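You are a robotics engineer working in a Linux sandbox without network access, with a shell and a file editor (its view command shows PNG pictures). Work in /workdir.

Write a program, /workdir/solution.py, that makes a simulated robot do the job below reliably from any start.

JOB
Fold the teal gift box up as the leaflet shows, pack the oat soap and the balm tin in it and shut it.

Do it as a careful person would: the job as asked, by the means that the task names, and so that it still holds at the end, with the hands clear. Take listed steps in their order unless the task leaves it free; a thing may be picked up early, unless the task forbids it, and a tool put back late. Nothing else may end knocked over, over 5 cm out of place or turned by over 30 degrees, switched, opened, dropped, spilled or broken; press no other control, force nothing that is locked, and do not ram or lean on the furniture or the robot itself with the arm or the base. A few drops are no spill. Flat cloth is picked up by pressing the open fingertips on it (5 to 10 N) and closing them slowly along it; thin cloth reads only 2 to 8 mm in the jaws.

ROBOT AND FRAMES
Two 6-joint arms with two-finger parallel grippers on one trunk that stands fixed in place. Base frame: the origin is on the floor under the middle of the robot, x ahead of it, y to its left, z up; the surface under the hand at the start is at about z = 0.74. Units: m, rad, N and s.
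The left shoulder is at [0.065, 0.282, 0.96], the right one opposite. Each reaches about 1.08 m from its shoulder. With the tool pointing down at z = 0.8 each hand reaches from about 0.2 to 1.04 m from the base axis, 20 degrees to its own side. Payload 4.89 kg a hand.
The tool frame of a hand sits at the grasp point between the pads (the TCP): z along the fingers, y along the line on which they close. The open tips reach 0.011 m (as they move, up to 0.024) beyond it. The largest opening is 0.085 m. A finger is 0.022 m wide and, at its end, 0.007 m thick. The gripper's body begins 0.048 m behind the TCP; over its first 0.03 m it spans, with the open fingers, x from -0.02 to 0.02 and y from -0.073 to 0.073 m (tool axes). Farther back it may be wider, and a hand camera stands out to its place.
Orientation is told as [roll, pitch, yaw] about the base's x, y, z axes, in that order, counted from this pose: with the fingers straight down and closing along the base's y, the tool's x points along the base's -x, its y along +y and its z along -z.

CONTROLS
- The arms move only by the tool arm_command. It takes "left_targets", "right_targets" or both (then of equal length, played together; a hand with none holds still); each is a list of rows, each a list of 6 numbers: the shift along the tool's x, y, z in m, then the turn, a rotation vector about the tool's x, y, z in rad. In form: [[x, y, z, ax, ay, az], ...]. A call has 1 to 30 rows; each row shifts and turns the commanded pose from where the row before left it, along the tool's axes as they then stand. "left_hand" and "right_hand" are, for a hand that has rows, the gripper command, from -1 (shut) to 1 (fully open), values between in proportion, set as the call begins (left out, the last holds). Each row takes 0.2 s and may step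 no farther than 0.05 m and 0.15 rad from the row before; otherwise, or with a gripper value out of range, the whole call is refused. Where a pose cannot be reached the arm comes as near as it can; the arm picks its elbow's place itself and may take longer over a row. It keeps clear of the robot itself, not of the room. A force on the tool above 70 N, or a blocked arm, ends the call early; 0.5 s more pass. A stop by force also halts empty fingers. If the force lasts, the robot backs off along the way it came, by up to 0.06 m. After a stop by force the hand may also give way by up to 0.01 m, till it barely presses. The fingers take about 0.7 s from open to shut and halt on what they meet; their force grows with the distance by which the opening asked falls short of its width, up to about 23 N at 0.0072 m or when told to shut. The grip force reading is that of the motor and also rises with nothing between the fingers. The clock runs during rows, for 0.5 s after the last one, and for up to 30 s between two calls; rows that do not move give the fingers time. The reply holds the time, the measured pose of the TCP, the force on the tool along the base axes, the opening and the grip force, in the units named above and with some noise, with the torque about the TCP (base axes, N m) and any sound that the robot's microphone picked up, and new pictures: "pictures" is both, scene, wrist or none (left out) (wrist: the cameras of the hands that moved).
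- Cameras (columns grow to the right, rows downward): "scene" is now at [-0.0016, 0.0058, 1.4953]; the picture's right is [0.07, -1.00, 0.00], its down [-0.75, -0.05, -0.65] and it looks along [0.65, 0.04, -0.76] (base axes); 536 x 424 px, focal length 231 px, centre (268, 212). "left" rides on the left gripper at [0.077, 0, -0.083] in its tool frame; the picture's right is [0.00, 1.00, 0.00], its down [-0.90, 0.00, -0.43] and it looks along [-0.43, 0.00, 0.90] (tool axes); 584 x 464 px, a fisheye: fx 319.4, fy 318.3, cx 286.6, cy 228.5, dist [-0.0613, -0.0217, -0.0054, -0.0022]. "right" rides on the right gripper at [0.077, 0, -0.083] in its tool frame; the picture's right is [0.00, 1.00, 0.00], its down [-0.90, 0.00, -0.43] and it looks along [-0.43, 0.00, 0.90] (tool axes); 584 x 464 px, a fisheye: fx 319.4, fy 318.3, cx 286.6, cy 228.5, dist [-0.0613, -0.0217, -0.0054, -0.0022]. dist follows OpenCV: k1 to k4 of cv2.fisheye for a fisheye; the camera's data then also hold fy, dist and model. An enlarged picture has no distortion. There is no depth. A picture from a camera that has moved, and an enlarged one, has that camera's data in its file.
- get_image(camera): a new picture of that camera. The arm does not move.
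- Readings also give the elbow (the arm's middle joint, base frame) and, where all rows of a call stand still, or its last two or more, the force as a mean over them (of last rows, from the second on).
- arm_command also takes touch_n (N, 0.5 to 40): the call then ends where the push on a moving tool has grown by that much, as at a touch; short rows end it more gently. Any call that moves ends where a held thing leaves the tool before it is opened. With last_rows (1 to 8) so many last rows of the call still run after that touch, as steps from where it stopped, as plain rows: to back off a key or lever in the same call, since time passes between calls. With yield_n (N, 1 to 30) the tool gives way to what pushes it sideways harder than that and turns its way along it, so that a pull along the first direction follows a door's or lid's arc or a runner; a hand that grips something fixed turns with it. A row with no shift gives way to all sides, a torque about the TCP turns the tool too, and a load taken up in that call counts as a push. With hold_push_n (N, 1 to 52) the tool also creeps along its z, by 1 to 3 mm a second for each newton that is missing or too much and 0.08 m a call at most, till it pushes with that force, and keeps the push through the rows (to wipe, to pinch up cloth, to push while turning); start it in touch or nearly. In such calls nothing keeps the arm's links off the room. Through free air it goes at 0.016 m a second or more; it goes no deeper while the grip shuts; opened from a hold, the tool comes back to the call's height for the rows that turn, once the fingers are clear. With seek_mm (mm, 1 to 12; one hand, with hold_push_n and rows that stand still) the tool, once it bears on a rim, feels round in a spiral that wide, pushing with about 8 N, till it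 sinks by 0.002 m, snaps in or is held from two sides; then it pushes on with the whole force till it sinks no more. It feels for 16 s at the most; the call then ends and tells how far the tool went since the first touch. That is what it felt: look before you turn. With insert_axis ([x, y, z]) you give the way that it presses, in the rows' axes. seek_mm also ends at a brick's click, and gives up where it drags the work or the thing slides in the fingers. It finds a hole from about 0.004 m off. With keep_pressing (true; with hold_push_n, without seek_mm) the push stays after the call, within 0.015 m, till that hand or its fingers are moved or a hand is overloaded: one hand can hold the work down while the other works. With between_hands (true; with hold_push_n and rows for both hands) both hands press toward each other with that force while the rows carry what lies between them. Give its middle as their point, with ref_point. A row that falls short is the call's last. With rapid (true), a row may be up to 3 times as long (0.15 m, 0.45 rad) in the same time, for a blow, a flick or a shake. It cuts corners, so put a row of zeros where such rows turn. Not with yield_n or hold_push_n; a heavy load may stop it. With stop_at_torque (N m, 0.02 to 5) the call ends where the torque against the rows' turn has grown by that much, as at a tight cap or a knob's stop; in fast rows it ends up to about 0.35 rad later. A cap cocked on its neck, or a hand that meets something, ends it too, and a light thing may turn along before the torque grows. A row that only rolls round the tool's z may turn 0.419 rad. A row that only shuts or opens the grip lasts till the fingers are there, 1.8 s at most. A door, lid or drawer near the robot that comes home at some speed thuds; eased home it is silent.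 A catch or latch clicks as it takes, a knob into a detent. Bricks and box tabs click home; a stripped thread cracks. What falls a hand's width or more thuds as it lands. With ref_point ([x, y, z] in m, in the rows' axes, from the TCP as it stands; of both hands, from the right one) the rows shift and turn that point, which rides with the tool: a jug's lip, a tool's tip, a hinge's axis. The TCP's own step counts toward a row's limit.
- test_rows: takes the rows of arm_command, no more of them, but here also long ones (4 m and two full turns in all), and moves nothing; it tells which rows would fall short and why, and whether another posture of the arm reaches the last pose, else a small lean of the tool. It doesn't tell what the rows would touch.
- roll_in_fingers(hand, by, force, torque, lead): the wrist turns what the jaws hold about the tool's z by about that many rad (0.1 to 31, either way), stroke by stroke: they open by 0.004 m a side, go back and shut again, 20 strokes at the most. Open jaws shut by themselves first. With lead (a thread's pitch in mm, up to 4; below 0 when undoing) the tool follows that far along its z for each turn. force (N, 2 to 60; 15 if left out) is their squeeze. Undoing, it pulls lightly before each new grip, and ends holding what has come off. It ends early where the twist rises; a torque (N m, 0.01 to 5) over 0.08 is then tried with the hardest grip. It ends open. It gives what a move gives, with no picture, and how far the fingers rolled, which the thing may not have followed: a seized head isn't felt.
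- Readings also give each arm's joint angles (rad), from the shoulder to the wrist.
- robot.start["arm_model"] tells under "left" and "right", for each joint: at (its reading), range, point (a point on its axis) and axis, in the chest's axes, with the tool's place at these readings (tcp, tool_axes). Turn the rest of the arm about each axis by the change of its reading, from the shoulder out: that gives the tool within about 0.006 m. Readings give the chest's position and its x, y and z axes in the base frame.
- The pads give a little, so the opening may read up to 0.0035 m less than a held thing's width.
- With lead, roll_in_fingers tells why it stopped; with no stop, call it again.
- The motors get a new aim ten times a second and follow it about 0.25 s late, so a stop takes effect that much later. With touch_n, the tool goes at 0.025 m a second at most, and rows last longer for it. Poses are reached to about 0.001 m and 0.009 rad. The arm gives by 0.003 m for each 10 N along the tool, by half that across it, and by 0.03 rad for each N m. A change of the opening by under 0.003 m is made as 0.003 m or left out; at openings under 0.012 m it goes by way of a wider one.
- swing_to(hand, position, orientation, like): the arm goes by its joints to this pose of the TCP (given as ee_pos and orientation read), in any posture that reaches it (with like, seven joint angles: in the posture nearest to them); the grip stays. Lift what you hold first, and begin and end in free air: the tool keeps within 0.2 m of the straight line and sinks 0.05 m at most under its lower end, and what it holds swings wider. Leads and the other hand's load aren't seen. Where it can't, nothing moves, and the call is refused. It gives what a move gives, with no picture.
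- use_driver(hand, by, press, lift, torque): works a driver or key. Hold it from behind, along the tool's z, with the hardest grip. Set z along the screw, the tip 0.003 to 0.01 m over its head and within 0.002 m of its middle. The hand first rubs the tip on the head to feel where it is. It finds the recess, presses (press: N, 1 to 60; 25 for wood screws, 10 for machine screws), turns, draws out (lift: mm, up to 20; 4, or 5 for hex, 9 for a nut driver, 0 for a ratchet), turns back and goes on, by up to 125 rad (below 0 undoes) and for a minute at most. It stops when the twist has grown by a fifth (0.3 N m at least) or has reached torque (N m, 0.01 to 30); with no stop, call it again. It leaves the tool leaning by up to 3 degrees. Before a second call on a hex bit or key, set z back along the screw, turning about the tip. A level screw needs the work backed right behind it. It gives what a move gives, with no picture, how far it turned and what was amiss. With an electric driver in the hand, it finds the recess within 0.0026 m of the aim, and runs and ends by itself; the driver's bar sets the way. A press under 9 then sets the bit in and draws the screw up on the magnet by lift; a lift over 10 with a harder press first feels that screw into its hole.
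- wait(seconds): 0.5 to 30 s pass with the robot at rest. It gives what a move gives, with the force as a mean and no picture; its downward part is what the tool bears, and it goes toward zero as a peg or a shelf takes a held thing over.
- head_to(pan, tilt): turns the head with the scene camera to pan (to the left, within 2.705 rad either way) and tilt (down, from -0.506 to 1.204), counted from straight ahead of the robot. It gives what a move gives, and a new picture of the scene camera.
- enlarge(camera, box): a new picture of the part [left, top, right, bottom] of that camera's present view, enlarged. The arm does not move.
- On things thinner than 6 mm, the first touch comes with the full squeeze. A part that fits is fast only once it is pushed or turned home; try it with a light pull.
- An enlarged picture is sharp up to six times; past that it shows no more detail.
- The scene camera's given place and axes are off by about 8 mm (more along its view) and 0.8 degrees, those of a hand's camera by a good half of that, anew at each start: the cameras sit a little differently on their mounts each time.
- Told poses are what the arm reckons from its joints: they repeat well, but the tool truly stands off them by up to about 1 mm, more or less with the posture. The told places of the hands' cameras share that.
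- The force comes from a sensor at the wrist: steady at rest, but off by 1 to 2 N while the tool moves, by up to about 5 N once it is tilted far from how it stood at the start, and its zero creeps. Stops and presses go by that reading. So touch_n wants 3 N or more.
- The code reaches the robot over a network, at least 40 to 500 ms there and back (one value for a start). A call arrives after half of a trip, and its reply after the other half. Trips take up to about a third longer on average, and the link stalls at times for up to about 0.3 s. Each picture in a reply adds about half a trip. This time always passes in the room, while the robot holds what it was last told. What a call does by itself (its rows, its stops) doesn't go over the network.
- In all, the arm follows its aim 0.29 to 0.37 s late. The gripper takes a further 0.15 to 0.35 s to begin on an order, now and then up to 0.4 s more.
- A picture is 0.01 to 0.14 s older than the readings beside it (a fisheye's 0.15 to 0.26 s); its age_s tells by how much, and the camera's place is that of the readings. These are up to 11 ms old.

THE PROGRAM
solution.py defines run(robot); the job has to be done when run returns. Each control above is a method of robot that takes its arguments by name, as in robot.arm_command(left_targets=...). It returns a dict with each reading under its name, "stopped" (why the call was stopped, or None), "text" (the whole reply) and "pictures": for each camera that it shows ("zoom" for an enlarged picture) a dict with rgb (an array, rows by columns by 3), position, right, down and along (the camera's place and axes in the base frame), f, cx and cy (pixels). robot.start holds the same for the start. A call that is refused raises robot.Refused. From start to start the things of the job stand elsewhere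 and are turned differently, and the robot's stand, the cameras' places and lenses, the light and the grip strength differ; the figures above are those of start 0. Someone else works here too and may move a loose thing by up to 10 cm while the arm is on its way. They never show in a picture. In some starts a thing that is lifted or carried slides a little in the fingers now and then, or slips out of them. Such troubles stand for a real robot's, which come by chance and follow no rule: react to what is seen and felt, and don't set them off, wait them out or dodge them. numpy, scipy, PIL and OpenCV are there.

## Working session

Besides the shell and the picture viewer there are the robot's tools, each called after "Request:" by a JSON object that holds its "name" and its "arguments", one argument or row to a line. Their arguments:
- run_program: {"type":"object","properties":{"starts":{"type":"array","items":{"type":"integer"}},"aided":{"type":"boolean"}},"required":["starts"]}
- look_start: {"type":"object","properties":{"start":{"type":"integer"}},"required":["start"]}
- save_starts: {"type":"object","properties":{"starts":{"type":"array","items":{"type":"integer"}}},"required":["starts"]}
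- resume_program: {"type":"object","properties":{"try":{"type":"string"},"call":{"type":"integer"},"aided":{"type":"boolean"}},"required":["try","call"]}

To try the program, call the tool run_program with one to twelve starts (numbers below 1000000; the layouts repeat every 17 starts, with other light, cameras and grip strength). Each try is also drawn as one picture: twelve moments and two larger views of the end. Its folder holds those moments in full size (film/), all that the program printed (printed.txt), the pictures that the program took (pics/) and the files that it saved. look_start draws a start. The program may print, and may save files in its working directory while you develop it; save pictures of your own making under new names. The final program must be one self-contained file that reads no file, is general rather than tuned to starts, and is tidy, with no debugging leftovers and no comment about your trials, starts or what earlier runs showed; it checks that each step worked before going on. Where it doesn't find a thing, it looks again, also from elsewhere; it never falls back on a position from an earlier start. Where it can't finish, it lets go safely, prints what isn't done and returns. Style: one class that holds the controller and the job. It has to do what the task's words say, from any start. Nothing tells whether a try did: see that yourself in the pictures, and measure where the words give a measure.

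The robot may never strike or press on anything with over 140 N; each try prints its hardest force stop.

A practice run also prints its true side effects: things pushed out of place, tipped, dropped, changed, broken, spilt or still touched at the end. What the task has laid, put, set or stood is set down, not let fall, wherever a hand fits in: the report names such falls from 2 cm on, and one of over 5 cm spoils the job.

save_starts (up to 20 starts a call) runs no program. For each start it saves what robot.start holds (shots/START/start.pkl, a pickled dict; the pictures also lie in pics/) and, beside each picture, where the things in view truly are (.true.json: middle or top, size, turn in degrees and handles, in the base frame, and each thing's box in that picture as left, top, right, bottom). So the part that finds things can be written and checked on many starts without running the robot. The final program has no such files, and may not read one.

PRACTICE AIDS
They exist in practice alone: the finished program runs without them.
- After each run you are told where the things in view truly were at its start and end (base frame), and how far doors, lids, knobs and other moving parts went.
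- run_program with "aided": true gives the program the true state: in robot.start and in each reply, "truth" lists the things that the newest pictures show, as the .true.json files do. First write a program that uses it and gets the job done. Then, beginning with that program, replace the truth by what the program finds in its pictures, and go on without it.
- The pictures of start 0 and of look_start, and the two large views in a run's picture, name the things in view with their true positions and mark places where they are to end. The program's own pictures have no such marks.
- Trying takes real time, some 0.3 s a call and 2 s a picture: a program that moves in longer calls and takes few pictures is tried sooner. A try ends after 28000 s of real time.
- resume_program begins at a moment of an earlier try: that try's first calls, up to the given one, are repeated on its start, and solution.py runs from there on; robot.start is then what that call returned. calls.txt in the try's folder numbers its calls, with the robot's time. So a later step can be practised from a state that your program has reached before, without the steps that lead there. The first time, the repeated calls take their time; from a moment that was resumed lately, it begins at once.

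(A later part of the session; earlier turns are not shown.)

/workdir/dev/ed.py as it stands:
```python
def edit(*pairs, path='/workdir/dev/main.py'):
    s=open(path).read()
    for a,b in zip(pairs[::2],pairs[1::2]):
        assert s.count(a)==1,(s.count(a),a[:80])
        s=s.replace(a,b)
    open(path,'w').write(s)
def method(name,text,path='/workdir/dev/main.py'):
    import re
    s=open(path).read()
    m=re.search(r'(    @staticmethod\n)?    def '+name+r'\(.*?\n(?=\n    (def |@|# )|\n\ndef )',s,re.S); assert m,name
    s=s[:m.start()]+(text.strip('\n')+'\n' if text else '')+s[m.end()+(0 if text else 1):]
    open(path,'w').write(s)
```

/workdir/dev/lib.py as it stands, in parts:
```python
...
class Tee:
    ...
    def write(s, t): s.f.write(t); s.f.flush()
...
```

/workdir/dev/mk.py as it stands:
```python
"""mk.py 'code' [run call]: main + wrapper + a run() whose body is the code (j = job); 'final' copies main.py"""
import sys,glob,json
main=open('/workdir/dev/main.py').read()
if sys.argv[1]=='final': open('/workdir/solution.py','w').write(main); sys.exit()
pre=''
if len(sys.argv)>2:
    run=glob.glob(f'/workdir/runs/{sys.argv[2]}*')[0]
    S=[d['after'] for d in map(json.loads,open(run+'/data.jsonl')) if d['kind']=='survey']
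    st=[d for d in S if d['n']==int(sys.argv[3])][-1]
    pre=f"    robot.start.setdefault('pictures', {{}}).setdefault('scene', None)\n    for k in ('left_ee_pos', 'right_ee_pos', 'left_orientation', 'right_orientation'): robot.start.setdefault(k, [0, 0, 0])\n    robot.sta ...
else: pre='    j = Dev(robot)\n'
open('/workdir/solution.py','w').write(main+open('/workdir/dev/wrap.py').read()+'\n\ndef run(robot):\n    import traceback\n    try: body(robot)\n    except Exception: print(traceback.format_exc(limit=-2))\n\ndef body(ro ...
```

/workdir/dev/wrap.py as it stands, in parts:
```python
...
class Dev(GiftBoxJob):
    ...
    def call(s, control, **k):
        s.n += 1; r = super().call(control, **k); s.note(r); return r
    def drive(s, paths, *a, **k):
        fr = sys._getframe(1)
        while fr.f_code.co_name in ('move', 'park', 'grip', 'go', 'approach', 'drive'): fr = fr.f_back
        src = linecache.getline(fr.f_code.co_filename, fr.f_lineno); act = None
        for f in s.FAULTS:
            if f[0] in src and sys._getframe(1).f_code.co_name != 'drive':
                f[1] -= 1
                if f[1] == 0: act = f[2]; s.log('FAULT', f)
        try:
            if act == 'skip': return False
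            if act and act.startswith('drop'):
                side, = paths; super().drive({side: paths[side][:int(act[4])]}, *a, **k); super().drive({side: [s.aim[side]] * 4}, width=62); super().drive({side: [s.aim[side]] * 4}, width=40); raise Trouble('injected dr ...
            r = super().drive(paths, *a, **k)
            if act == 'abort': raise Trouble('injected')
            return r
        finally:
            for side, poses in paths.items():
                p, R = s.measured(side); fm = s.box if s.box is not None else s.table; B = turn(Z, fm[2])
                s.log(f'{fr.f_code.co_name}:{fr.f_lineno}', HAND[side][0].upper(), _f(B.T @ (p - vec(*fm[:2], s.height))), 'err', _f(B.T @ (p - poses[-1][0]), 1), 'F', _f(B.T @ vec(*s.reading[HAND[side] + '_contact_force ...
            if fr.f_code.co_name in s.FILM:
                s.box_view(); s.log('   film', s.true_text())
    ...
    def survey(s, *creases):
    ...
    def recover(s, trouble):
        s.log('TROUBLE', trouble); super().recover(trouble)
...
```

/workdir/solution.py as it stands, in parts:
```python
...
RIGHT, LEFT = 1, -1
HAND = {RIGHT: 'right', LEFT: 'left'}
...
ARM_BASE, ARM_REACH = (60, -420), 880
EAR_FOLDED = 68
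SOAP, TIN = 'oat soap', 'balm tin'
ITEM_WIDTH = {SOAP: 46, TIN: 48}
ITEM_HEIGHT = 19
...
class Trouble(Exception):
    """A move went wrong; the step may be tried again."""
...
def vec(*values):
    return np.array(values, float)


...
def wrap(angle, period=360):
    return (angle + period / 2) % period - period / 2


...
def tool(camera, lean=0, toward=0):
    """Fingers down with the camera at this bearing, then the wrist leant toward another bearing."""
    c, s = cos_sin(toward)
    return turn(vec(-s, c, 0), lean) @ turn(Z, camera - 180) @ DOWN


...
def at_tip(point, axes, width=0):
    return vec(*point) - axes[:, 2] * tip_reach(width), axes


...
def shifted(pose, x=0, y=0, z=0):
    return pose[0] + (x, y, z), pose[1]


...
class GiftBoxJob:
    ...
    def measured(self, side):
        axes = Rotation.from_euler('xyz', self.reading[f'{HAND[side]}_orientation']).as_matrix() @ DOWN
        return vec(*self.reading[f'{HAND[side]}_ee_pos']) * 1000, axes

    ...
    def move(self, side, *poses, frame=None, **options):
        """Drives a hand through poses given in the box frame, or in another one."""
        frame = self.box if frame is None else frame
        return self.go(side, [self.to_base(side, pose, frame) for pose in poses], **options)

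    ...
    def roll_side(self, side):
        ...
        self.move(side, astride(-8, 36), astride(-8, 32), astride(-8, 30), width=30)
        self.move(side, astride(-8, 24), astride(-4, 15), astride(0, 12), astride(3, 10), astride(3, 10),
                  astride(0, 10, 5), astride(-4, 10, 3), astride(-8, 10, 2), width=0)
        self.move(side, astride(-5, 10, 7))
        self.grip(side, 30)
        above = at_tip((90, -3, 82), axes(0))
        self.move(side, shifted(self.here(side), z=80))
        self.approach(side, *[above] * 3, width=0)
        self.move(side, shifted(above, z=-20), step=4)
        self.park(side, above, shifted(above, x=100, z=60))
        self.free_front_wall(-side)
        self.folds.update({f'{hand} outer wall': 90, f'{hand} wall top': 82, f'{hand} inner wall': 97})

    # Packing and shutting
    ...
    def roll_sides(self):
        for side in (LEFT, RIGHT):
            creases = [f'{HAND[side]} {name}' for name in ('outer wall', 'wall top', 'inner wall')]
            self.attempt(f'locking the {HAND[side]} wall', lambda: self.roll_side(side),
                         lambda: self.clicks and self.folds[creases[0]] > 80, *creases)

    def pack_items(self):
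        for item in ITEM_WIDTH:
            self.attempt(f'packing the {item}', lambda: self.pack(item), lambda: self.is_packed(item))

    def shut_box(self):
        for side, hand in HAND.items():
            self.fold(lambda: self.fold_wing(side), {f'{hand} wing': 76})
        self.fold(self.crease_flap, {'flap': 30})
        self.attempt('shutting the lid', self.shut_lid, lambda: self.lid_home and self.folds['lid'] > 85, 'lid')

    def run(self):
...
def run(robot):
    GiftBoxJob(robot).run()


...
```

Request:
{"name": "resume_program", "arguments": {
  "try": "060_start102",
  "call": 283,
  "aided": true
}}

```text
start 102: the program ran to its end; ended at 749 s after 62 calls; force stops 0; side effects: none; picture: runs/061_start102/film.png
truly, at the start (base frame, m): teal gift box middle [0.635, 0.048, 0.741], turned -76.0 degrees; oat soap middle [0.715, 0.309, 0.749], turned 82.0 degrees; teal gift box inside top [0.639, 0.049, 0.743], turned -76.0 degrees; balm tin middle [0.594, -0.226, 0.749], turned 32.0 degrees; teal gift box left inner wall middle [0.589, 0.236, 0.741], turned to 0.0 degrees (shut 90.0, open 0.0); teal gift box left wall top middle [0.597, 0.203, 0.741], turned to 0.0 degrees (shut 90.0, open 0.0); teal gift box left outer wall middle [0.606, 0.169, 0.741], turned to -0.0 degrees (shut 90.0, open 0.0); teal gift box right front ear middle [0.581, -0.083, 0.741], turned to -0.0 degrees (shut 90.0, open 0.0); teal gift box left front ear middle [0.527, 0.138, 0.741], turned to -0.0 degrees (shut 90.0, open 0.0); teal gift box right inner wall middle [0.682, -0.141, 0.741], turned to 0.0 degrees (shut 90.0, open 0.0); teal gift box right wall top middle [0.673, -0.108, 0.741], turned to 0.0 degrees (shut 90.0, open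 0.0); teal gift box right outer wall middle [0.665, -0.074, 0.741], turned to -0.0 degrees (shut 90.0, open 0.0); teal gift box left back ear middle [0.69, 0.178, 0.741], turned to 0.0 degrees (shut 90.0, open 0.0); teal gift box front wall middle [0.553, 0.027, 0.741], turned to 0.0 degrees (shut 90.0, open 0.0); teal gift box right back ear middle [0.744, -0.043, 0.741], turned to 0.0 degrees (shut 90.0, open 0.0); teal gift box left lid wing middle [0.775, 0.19, 0.741], turned to 0.0 degrees (shut 90.0, open 0.0)
truly, at the end (base frame, m): teal gift box middle [0.565, 0.012, 0.741], turned -91.0 degrees; oat soap middle [0.721, 0.404, 0.749], turned 83.0 degrees; teal gift box inside top [0.569, 0.012, 0.743], turned -91.0 degrees; balm tin middle [0.601, -0.381, 0.749], turned 32.0 degrees; teal gift box left lid wing middle [0.622, 0.116, 0.857], turned to 1.3 degrees (shut 90.0, open 0.0); teal gift box left wall top middle [0.567, 0.102, 0.805], turned to 89.5 degrees (shut 90.0, open 0.0); teal gift box right lid wing middle [0.618, -0.094, 0.857], turned to 1.2 degrees (shut 90.0, open 0.0); teal gift box left front ear middle [0.537, 0.103, 0.772], turned to 89.5 degrees (shut 90.0, open 0.0); teal gift box left outer wall middle [0.567, 0.105, 0.773], turned to 89.6 degrees (shut 90.0, open 0.0); teal gift box right wall top middle [0.564, -0.078, 0.804], turned to 91.7 degrees (shut 90.0, open 0.0); teal gift box left inner wall middle [0.567, 0.098, 0.774], turned to 89.9 degrees (shut 90.0, open 0.0); teal gift box left back ear middle [0.597, 0.101, 0.772], turned to 89.5 degrees (shut 90.0, open 0.0); teal gift box right front ear middle [0.533, -0.078, 0.772], turned to 89.5 degrees (shut 90.0, open 0.0); teal gift box right outer wall middle [0.563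, -0.082, 0.773], turned to 89.6 degrees (shut 90.0, open 0.0); teal gift box right inner wall middle [0.564, -0.075, 0.773], turned to 87.7 degrees (shut 90.0, open 0.0); teal gift box right back ear middle [0.594, -0.079, 0.772], turned to 89.5 degrees (shut 90.0, open 0.0)
truly, parts that move: teal gift box left inner wall turns from 90 (shut) to 0 (open) degrees: 0 at the start, 0 to 105.3 on the way, 89.9 at the end; teal gift box left wall top turns from 90 (shut) to 0 (open) degrees: 0 at the start, -0.2 to 97.7 on the way, 89.5 at the end; teal gift box left outer wall turns from 90 (shut) to 0 (open) degrees: -0 at the start, -0.4 to 90.4 on the way, 89.6 at the end; teal gift box right front ear turns from 90 (shut) to 0 (open) degrees: -0 at the start, -18.7 to 146.3 on the way, 89.5 at the end; teal gift box left front ear turns from 90 (shut) to 0 (open) degrees: -0 at the start, -18.7 to 146.6 on the way, 89.5 at the end; teal gift box right inner wall turns from 90 (shut) to 0 (open) degrees: 0 at the start, 0 to 101.9 on the way, 87.7 at the end; teal gift box right wall top turns from 90 (shut) to 0 (open) degrees: 0 at the start, -0.1 to 99.5 on the way, 91.7 at the end; teal gift box right outer wall turns from 90 (shut) to 0 (open) degrees: -0 at the start, -0 to 90.4 on the way, 89.6 at the end
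start {'right outer wall': 89.7, 'right wall top': 78.3, 'right inner wall': 100.9, 'left outer wall': 89.6, 'left wall top': 80.1, 'left inner wall': 99.2}
(1, 90, 20, 1, [-4.0, 0.8, 14.3], [89.3, -2.6, 90.1], 0) {'right outer wall': 89.6, 'right wall top': 81.3, 'right inner wall': 98.0, 'left outer wall': 89.6, 'left wall top': 80.1, 'left inner wall': 99.2}
(1, 90, 28, 1, [-5.1, 0.2, 19.1], [89.3, -3.1, 89.7], 0) {'right outer wall': 89.6, 'right wall top': 87.1, 'right inner wall': 92.2, 'left outer wall': 89.6, 'left wall top': 80.1, 'left inner wall': 99.2}
(1, 90, 36, 1, [-3.3, -1.3, 23.1], [90.3, -2.5, 89.4], 0) {'right outer wall': 89.6, 'right wall top': 87.2, 'right inner wall': 92.2, 'left outer wall': 89.6, 'left wall top': 80.1, 'left inner wall': 99.2}
(1, 90, 44, 1, [-8.1, -3.6, 30.6], [89.4, -2.8, 89.0], 0) {'right outer wall': 89.6, 'right wall top': 91.7, 'right inner wall': 87.6, 'left outer wall': 89.6, 'left wall top': 80.1, 'left inner wall': 99.2}
(1, 90, 44, 6, [-7.3, -1.0, 30.6], [88.9, -2.3, 89.2], 0) {'right outer wall': 89.6, 'right wall top': 91.7, 'right inner wall': 87.7, 'left outer wall': 89.6, 'left wall top': 80.1, 'left inner wall': 99.2}
(-1, 83, 12, 1, [-1.2, 0.4, 5.6], [82.3, -2.4, 89.0], 0) {'right outer wall': 89.6, 'right wall top': 91.7, 'right inner wall': 87.7, 'left outer wall': 89.6, 'left wall top': 80.1, 'left inner wall': 99.1}
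(-1, 83, 20, 1, [-2.8, 0.0, 10.6], [82.4, -2.4, 88.0], 0) {'right outer wall': 89.6, 'right wall top': 91.7, 'right inner wall': 87.7, 'left outer wall': 89.6, 'left wall top': 80.1, 'left inner wall': 99.1}
(-1, 83, 28, 1, [-1.6, 0.0, 5.5], [83.5, -3.0, 82.5], 0) {'right outer wall': 89.6, 'right wall top': 91.7, 'right inner wall': 87.7, 'left outer wall': 89.6, 'left wall top': 89.5, 'left inner wall': 89.9}
(-1, 83, 36, 1, [-0.8, 0.3, 0.9], [83.0, -3.1, 79.1], 0) {'right outer wall': 89.6, 'right wall top': 91.7, 'right inner wall': 87.7, 'left outer wall': 89.6, 'left wall top': 89.5, 'left inner wall': 89.9}
(-1, 83, 44, 6, [-1.3, 0.5, 0.6], [83.0, -2.7, 76.3], 0) {'right outer wall': 89.6, 'right wall top': 91.7, 'right inner wall': 87.7, 'left outer wall': 89.6, 'left wall top': 89.5, 'left inner wall': 89.9}
```

```bash
cd /workdir/dev; cat > /tmp/e3.py <<'EOF'
import sys; sys.path.insert(0,'/workdir/dev')
from ed import *
edit('''        self.move(side, shifted(above, z=-20), step=4)
''','''        self.move(side, shifted(above, z=-28), step=4)  # a firm press seats the wall's top flat
''',
'''        self.folds.update({f'{hand} outer wall': 90, f'{hand} wall top': 82, f'{hand} inner wall': 97})
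''','''        self.folds.update({f'{hand} {name}': 90 for name in SIDE_WALL})
''',
'''            creases = [f'{HAND[side]} {name}' for name in ('outer wall', 'wall top', 'inner wall')]
''','''            creases = [f'{HAND[side]} {name}' for name in SIDE_WALL]
''',
'''EAR_FOLDED = 68
''','''EAR_FOLDED = 68
SIDE_WALL = 'outer wall', 'wall top', 'inner wall'
''')
EOF
python3 /tmp/e3.py
cat > /tmp/b.py <<'EOF'
import subprocess
code='''
j.parked = {RIGHT}; j.call('wait', seconds=.5); j.aim = {s: j.measured(s) for s in HAND}
j.box = vec(566, -2, -91); j.carrying = LEFT; j.items.pop(SOAP)
pose = at_tip((210, -30, 10), tool(-90, 15, -90), 46)
try:
    if j.move(LEFT, pose, touch_n=4): raise Trouble('slid')
    print('NOT NOTICED')
except Trouble as t: j.recover(t)
j.survey()
j.FAULTS = [['else over_wall', 1, 'high']]
j.pack_items(); j.shut_box()
'''
subprocess.run(['python3','mk.py',code.strip(),'060_start102','283'])
EOF
python3 - <<'EOF'
s=open('/workdir/dev/wrap.py').read()
if "'high'" not in s:
    s=s.replace("            r = super().drive(paths, *a, **k)\n","            if act == 'high':\n                side, = paths; super().drive({side: paths[side][:2]}, *a, **k); raise Trouble('injected high')\n            r = super().drive(paths, *a, **k)\n")
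    open('/workdir/dev/wrap.py','w').write(s)
EOF
python3 /tmp/b.py; python3 -c "import ast;ast.parse(open('/workdir/solution.py').read())"
```

```text
(no output)
```

Request:
{"name": "resume_program", "arguments": {
  "try": "055_start102",
  "call": 306,
  "aided": true
}}

```text
start 102: the program ran to its end; ended at 983 s after 139 calls; force stops 0; side effects: none; picture: runs/062_start102/film.png
truly, at the start (base frame, m): teal gift box middle [0.635, 0.048, 0.741], turned -76.0 degrees; oat soap middle [0.715, 0.309, 0.749], turned 82.0 degrees; teal gift box inside top [0.639, 0.049, 0.743], turned -76.0 degrees; balm tin middle [0.594, -0.226, 0.749], turned 32.0 degrees; teal gift box left inner wall middle [0.589, 0.236, 0.741], turned to 0.0 degrees (shut 90.0, open 0.0); teal gift box left wall top middle [0.597, 0.203, 0.741], turned to 0.0 degrees (shut 90.0, open 0.0); teal gift box left outer wall middle [0.606, 0.169, 0.741], turned to -0.0 degrees (shut 90.0, open 0.0); teal gift box right front ear middle [0.581, -0.083, 0.741], turned to -0.0 degrees (shut 90.0, open 0.0); teal gift box left front ear middle [0.527, 0.138, 0.741], turned to -0.0 degrees (shut 90.0, open 0.0); teal gift box right inner wall middle [0.682, -0.141, 0.741], turned to 0.0 degrees (shut 90.0, open 0.0); teal gift box right wall top middle [0.673, -0.108, 0.741], turned to 0.0 degrees (shut 90.0, open 0.0); teal gift box right outer wall middle [0.665, -0.074, 0.741], turned to -0.0 degrees (shut 90.0, open 0.0); teal gift box left back ear middle [0.69, 0.178, 0.741], turned to 0.0 degrees (shut 90.0, open 0.0); teal gift box front wall middle [0.553, 0.027, 0.741], turned to 0.0 degrees (shut 90.0, open 0.0); teal gift box right back ear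 middle [0.744, -0.043, 0.741], turned to 0.0 degrees (shut 90.0, open 0.0); teal gift box left lid wing middle [0.775, 0.19, 0.741], turned to 0.0 degrees (shut 90.0, open 0.0)
truly, at the end (base frame, m): teal gift box middle [0.555, 0.001, 0.741], turned -89.0 degrees; oat soap middle [0.563, 0.042, 0.752], turned -4.0 degrees; teal gift box inside top [0.559, 0.001, 0.743], turned -89.0 degrees; teal gift box left wall top middle [0.553, 0.091, 0.805], turned to 80.7 degrees (shut 90.0, open 0.0); teal gift box right wall top middle [0.556, -0.09, 0.805], turned to 80.9 degrees (shut 90.0, open 0.0); teal gift box left outer wall middle [0.553, 0.094, 0.773], turned to 89.6 degrees (shut 90.0, open 0.0); teal gift box left front ear middle [0.523, 0.09, 0.772], turned to 89.5 degrees (shut 90.0, open 0.0); teal gift box right front ear middle [0.525, -0.09, 0.772], turned to 89.5 degrees (shut 90.0, open 0.0); teal gift box right outer wall middle [0.556, -0.093, 0.773], turned to 89.6 degrees (shut 90.0, open 0.0); teal gift box left inner wall middle [0.553, 0.087, 0.775], turned to 98.5 degrees (shut 90.0, open 0.0); teal gift box left lid wing middle [0.554, 0.083, 0.78], turned to 89.1 degrees (shut 90.0, open 0.0); teal gift box right inner wall middle [0.556, -0.086, 0.775], turned to 98.3 degrees (shut 90.0, open 0.0); teal gift box right lid wing middle [0.556, -0.082, 0.78], turned to 89.0 degrees (shut 90.0, open 0.0); teal gift box right back ear middle [0.586, -0.089, 0.771], turned to 89.5 degrees (shut 90.0, open 0.0); teal gift box lid middle [0.555, 0.001, 0.803], turned to 90.0 degrees (shut 90.0, open 0.0); teal gift box tuck flap middle [0.503, 0.0, 0.774], turned to 89.6 degrees (shut 90.0, open 0.0)
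truly, parts that move: teal gift box left inner wall turns from 90 (shut) to 0 (open) degrees: 0 at the start, 0 to 99.2 on the way, 98.5 at the end; teal gift box left wall top turns from 90 (shut) to 0 (open) degrees: 0 at the start, 0 to 80.7 on the way, 80.7 at the end; teal gift box left outer wall turns from 90 (shut) to 0 (open) degrees: -0 at the start, -0 to 90 on the way, 89.6 at the end; teal gift box right front ear turns from 90 (shut) to 0 (open) degrees: -0 at the start, -0 to 89.5 on the way, 89.5 at the end; teal gift box left front ear turns from 90 (shut) to 0 (open) degrees: -0 at the start, -0 to 89.5 on the way, 89.5 at the end; teal gift box right inner wall turns from 90 (shut) to 0 (open) degrees: 0 at the start, 0 to 98.4 on the way, 98.3 at the end; teal gift box right wall top turns from 90 (shut) to 0 (open) degrees: 0 at the start, 0 to 80.9 on the way, 80.9 at the end; teal gift box right outer wall turns from 90 (shut) to 0 (open) degrees: -0 at the start, -0 to 89.6 on the way, 89.6 at the end
NOT NOTICED
Trying again: injected high
```

```bash
cd /workdir/runs/062_start102; sed -n 1,34p log.txt | cut -c1-190; ls pics | grep png | head -20 | tr '\n' ' '
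```

```text
[285 700s] body:1351 L (-210,-36,32) err (0.1,-0.2,0.7) F (2,-1,1) w46.0 
[286 700s] SURVEY (2.4,87.0,-0.8) (0.5,1.4,0.1) FW=90/89 BW=89/89 RFE=86 RBE=80 ROW=89/90 RWT=92/81 RIW=95/98 LFE=92 LBE=95 LOW=88/90 LWT=95/80 LIW=88/99 agree 282 cpu 0.2
[287 700s] SPOT oat soap scene 0.01 - 
[288 704s] seek:605 L (-333,108,290) err (0.7,-0.6,0.1) F (0,-1,0) w84.8 
[290 705s] SPOT oat soap left 0.80 (546,216,-2) err (0.7,0.8) 0
[291 707s] seek:607 L (-312,-62,201) err (-0.2,-0.6,1.2) F (0,-1,1) w84.8 
[292 709s] take:699 L (-218,-31,117) err (-0.0,-0.1,-1.1) F (1,-1,1) w82.0 
[294 710s] SPOT oat soap left 0.80 (548,216,178) err (2.7,0.8) 0
[295 712s] take:704 L (-218,-29,68) err (-0.1,-0.1,0.5) F (1,-2,1) w82.0 
[296 714s] take:705 L (-218,-29,28) err (-0.2,-0.1,0.1) F (1,-1,2) w82.0 
[297 717s] take:706 L (-218,-29,28) err (-0.2,-0.2,0.2) F (1,-1,2) w46.0 
[298 718s] pack:1043 L (-218,-29,37) err (-0.3,-0.4,-0.1) F (1,-1,-0) w46.0 
[299 719s] pack:1046 L (-210,-36,37) err (0.2,-0.0,0.2) F (1,-0,1) w46.0 
[301 722s] pack:1047 L (-210,-36,31) err (-0.1,-0.0,0.0) F (1,-1,1) w46.0 
[302 722s] FAULT ['else over_wall', 0, 'high']
[303 725s] pack:1050 L (-18,-15,115) err (-0.0,-15.8,70.3) F (1,-1,1) w46.0 
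[303 725s] TROUBLE injected high
[304 728s] set_down:340 L (-230,-31,50) err (-0.4,-0.5,0.1) F (1,-1,1) w46.0 
[305 730s] set_down:341 L (-230,-30,27) err (-0.0,-0.2,9.3) F (1,-1,2) w46.0 stopped in row 1 (left hand): the force on the tool changed by as much as was asked; the c
[306 732s] withdraw:350 L (-230,-30,27) err (0.1,0.0,0.0) F (1,-1,2) w58.0 
[307 734s] withdraw:353 L (-230,-48,200) err (0.1,0.2,0.1) F (0,-1,0) w58.0 
[308 736s] withdraw:354 L (-311,-62,200) err (0.4,-0.4,-0.1) F (-0,-1,0) w58.0 
[309 736s] SURVEY (2.4,87.0,-0.9) (0.5,1.4,0.0) FW=90/89 BW=89 RFE=86 RBE=80/90 ROW=89/90 RWT=91/81 RIW=97/98 LFE=90 LBE=95 LOW=88/90 LWT=94/80 LIW=89/99 agree 278 cpu 0.2
[310 736s] SPOT oat soap scene 0.02 - 
[311 736s] SPOT oat soap scene 0.02 - 
[312 740s] seek:605 L (-335,109,290) err (-0.9,0.9,0.0) F (-0,-1,-0) w84.8 
[314 741s] SPOT oat soap left 0.77 (545,229,2) err (0.7,0.8) 3
[315 743s] seek:607 L (-311,-62,200) err (0.7,-0.8,-0.1) F (0,-1,1) w84.8 
[316 745s] take:699 L (-230,-32,118) err (0.3,0.4,0.3) F (1,-1,1) w82.0 
[318 746s] SPOT oat soap left 0.80 (547,228,-2) err (2.7,-0.2) -1
[319 748s] take:704 L (-231,-29,67) err (-0.5,0.5,-0.4) F (0,-1,1) w82.0 
[320 750s] take:705 L (-231,-29,27) err (-0.6,0.6,-0.4) F (1,-1,1) w82.0 
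[321 753s] take:706 L (-231,-29,28) err (-0.6,0.6,-0.2) F (1,-1,2) w46.0 
[322 754s] pack:1043 L (-231,-30,36) err (-0.5,0.3,-0.6) F (0,-1,0) w46.0 
361_zoom.png 362_zoom.png 365_left.png 369_left.png 377_zoom.png 385_zoom.png 386_zoom.png 387_zoom.png 390_left.png 394_left.png 402_zoom.png 411_zoom.png 412_zoom.png 413_zoom.png 416_right.png 424_zoom.png 432_zoom.png 433_zoom.png 437_zoom.png 453_zoom.png 
```

```bash
cd /workdir/dev; cat > /tmp/b.py <<'EOF'
import subprocess
code='''
j.parked = {RIGHT}; j.call('wait', seconds=.5); j.aim = {s: j.measured(s) for s in HAND}
j.box = vec(566, -2, -91); j.carrying = LEFT; j.items.pop(SOAP)
def say(tag):
    j.call('get_image', camera='left'); P, R = j.measured(LEFT); t = j.truth[SOAP]
    print(tag, P.round(1), j.reading['left_contact_force'], (R.T @ (vec(*t['centre']) * 1000 - P)).round(), t['centre'], t['tilt'])
say('start')
pose = at_tip((210, -30, 10), tool(-90, 15, -90), 46)
try:
    touched = j.move(LEFT, pose, touch_n=4); say(('lowered', touched))
    if touched: raise Trouble('slid')
except Trouble as t: j.recover(t); say('after')
'''
subprocess.run(['python3','mk.py',code.strip(),'060_start102','283'])
EOF
python3 /tmp/b.py; python3 -c "import ast;ast.parse(open('/workdir/solution.py').read())"
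```

```text
(no output)
```

Request:
{"name": "resume_program", "arguments": {
  "try": "055_start102",
  "call": 307,
  "aided": true
}}

```text
start 102: the program ran to its end; ended at 710 s after 9 calls; force stops 0; side effects: none; picture: runs/063_start102/film.png
truly, at the start (base frame, m): teal gift box middle [0.635, 0.048, 0.741], turned -76.0 degrees; oat soap middle [0.715, 0.309, 0.749], turned 82.0 degrees; teal gift box inside top [0.639, 0.049, 0.743], turned -76.0 degrees; balm tin middle [0.594, -0.226, 0.749], turned 32.0 degrees; teal gift box left inner wall middle [0.589, 0.236, 0.741], turned to 0.0 degrees (shut 90.0, open 0.0); teal gift box left wall top middle [0.597, 0.203, 0.741], turned to 0.0 degrees (shut 90.0, open 0.0); teal gift box left outer wall middle [0.606, 0.169, 0.741], turned to -0.0 degrees (shut 90.0, open 0.0); teal gift box right front ear middle [0.581, -0.083, 0.741], turned to -0.0 degrees (shut 90.0, open 0.0); teal gift box left front ear middle [0.527, 0.138, 0.741], turned to -0.0 degrees (shut 90.0, open 0.0); teal gift box right inner wall middle [0.682, -0.141, 0.741], turned to 0.0 degrees (shut 90.0, open 0.0); teal gift box right wall top middle [0.673, -0.108, 0.741], turned to 0.0 degrees (shut 90.0, open 0.0); teal gift box right outer wall middle [0.665, -0.074, 0.741], turned to -0.0 degrees (shut 90.0, open 0.0); teal gift box left back ear middle [0.69, 0.178, 0.741], turned to 0.0 degrees (shut 90.0, open 0.0); teal gift box front wall middle [0.553, 0.027, 0.741], turned to 0.0 degrees (shut 90.0, open 0.0); teal gift box right back ear middle [0.744, -0.043, 0.741], turned to 0.0 degrees (shut 90.0, open 0.0); teal gift box left lid wing middle [0.775, 0.19, 0.741], turned to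 0.0 degrees (shut 90.0, open 0.0)
truly, at the end (base frame, m): teal gift box middle [0.566, -0.002, 0.741], turned -91.0 degrees; oat soap middle [0.56, 0.21, 0.749], turned 3.0 degrees; teal gift box inside top [0.57, -0.002, 0.743], turned -91.0 degrees; balm tin middle [0.602, -0.381, 0.749], turned 33.0 degrees; teal gift box right lid wing middle [0.619, -0.108, 0.857], turned to 1.3 degrees (shut 90.0, open 0.0); teal gift box left lid wing middle [0.622, 0.103, 0.857], turned to 1.4 degrees (shut 90.0, open 0.0); teal gift box right wall top middle [0.565, -0.092, 0.805], turned to 80.9 degrees (shut 90.0, open 0.0); teal gift box left wall top middle [0.567, 0.088, 0.805], turned to 80.1 degrees (shut 90.0, open 0.0); teal gift box right outer wall middle [0.565, -0.095, 0.773], turned to 89.6 degrees (shut 90.0, open 0.0); teal gift box left outer wall middle [0.568, 0.092, 0.773], turned to 89.6 degrees (shut 90.0, open 0.0); teal gift box right inner wall middle [0.565, -0.088, 0.775], turned to 98.4 degrees (shut 90.0, open 0.0); teal gift box left inner wall middle [0.567, 0.085, 0.775], turned to 99.2 degrees (shut 90.0, open 0.0); teal gift box tuck flap middle [0.622, -0.003, 0.937], turned to -0.0 degrees (shut 90.0, open 0.0); teal gift box lid middle [0.621, -0.003, 0.857], turned to 0.6 degrees (shut 90.0, open 0.0); teal gift box front wall middle [0.512, -0.001, 0.773], turned to 89.1 degrees (shut 90.0, open 0.0); teal gift box back wall middle [0.621, -0.003, 0.773], turned to 89.1 degrees (shut 90.0, open 0.0)
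truly, parts that move: teal gift box left inner wall turns from 90 (shut) to 0 (open) degrees: 0 at the start, 0 to 99.2 on the way, 99.2 at the end; teal gift box left wall top turns from 90 (shut) to 0 (open) degrees: 0 at the start, 0 to 80.1 on the way, 80.1 at the end; teal gift box left outer wall turns from 90 (shut) to 0 (open) degrees: -0 at the start, -0 to 89.6 on the way, 89.6 at the end; teal gift box right front ear turns from 90 (shut) to 0 (open) degrees: -0 at the start, -0 to -0 on the way, -0 at the end; teal gift box left front ear turns from 90 (shut) to 0 (open) degrees: -0 at the start, -0 to -0 on the way, -0 at the end; teal gift box right inner wall turns from 90 (shut) to 0 (open) degrees: 0 at the start, 0 to 98.4 on the way, 98.4 at the end; teal gift box right wall top turns from 90 (shut) to 0 (open) degrees: 0 at the start, 0 to 80.9 on the way, 80.9 at the end; teal gift box right outer wall turns from 90 (shut) to 0 (open) degrees: -0 at the start, -0 to 89.6 on the way, 89.6 at the end
start [535.7 208.4 777.7] [-0.9, -0.7, 4.2] [-16.   2.  33.] [0.56, 0.21, 0.75] 0
('lowered', True) [535.5 208.5 777.7] [-1.3, -0.9, 1.7] [-16.   2.  33.] [0.56, 0.21, 0.75] 0
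Trying again: slid
after [511.4 310.3 939.6] [-1.3, -0.3, 0.2] [-93. -61. 191.] [0.56, 0.21, 0.749] 0
```

```bash
cd /workdir/dev; python3 mk.py final; cmp main.py ../solution.py && python3 - <<'EOF'
import ast,re
src=open('/workdir/solution.py').read(); t=ast.parse(src)
names={n.name for n in ast.walk(t) if isinstance(n,ast.FunctionDef)}|{x.id for n in t.body if isinstance(n,ast.Assign) for x in ast.walk(n.targets[0]) if isinstance(x,ast.Name)}
print('unused:',[n for n in names if len(re.findall(r'\b'+n+r'\b',src))<2], 'truth' in src, 'open(' in src)
EOF
```

```text
unused: ['__init__'] False False
```

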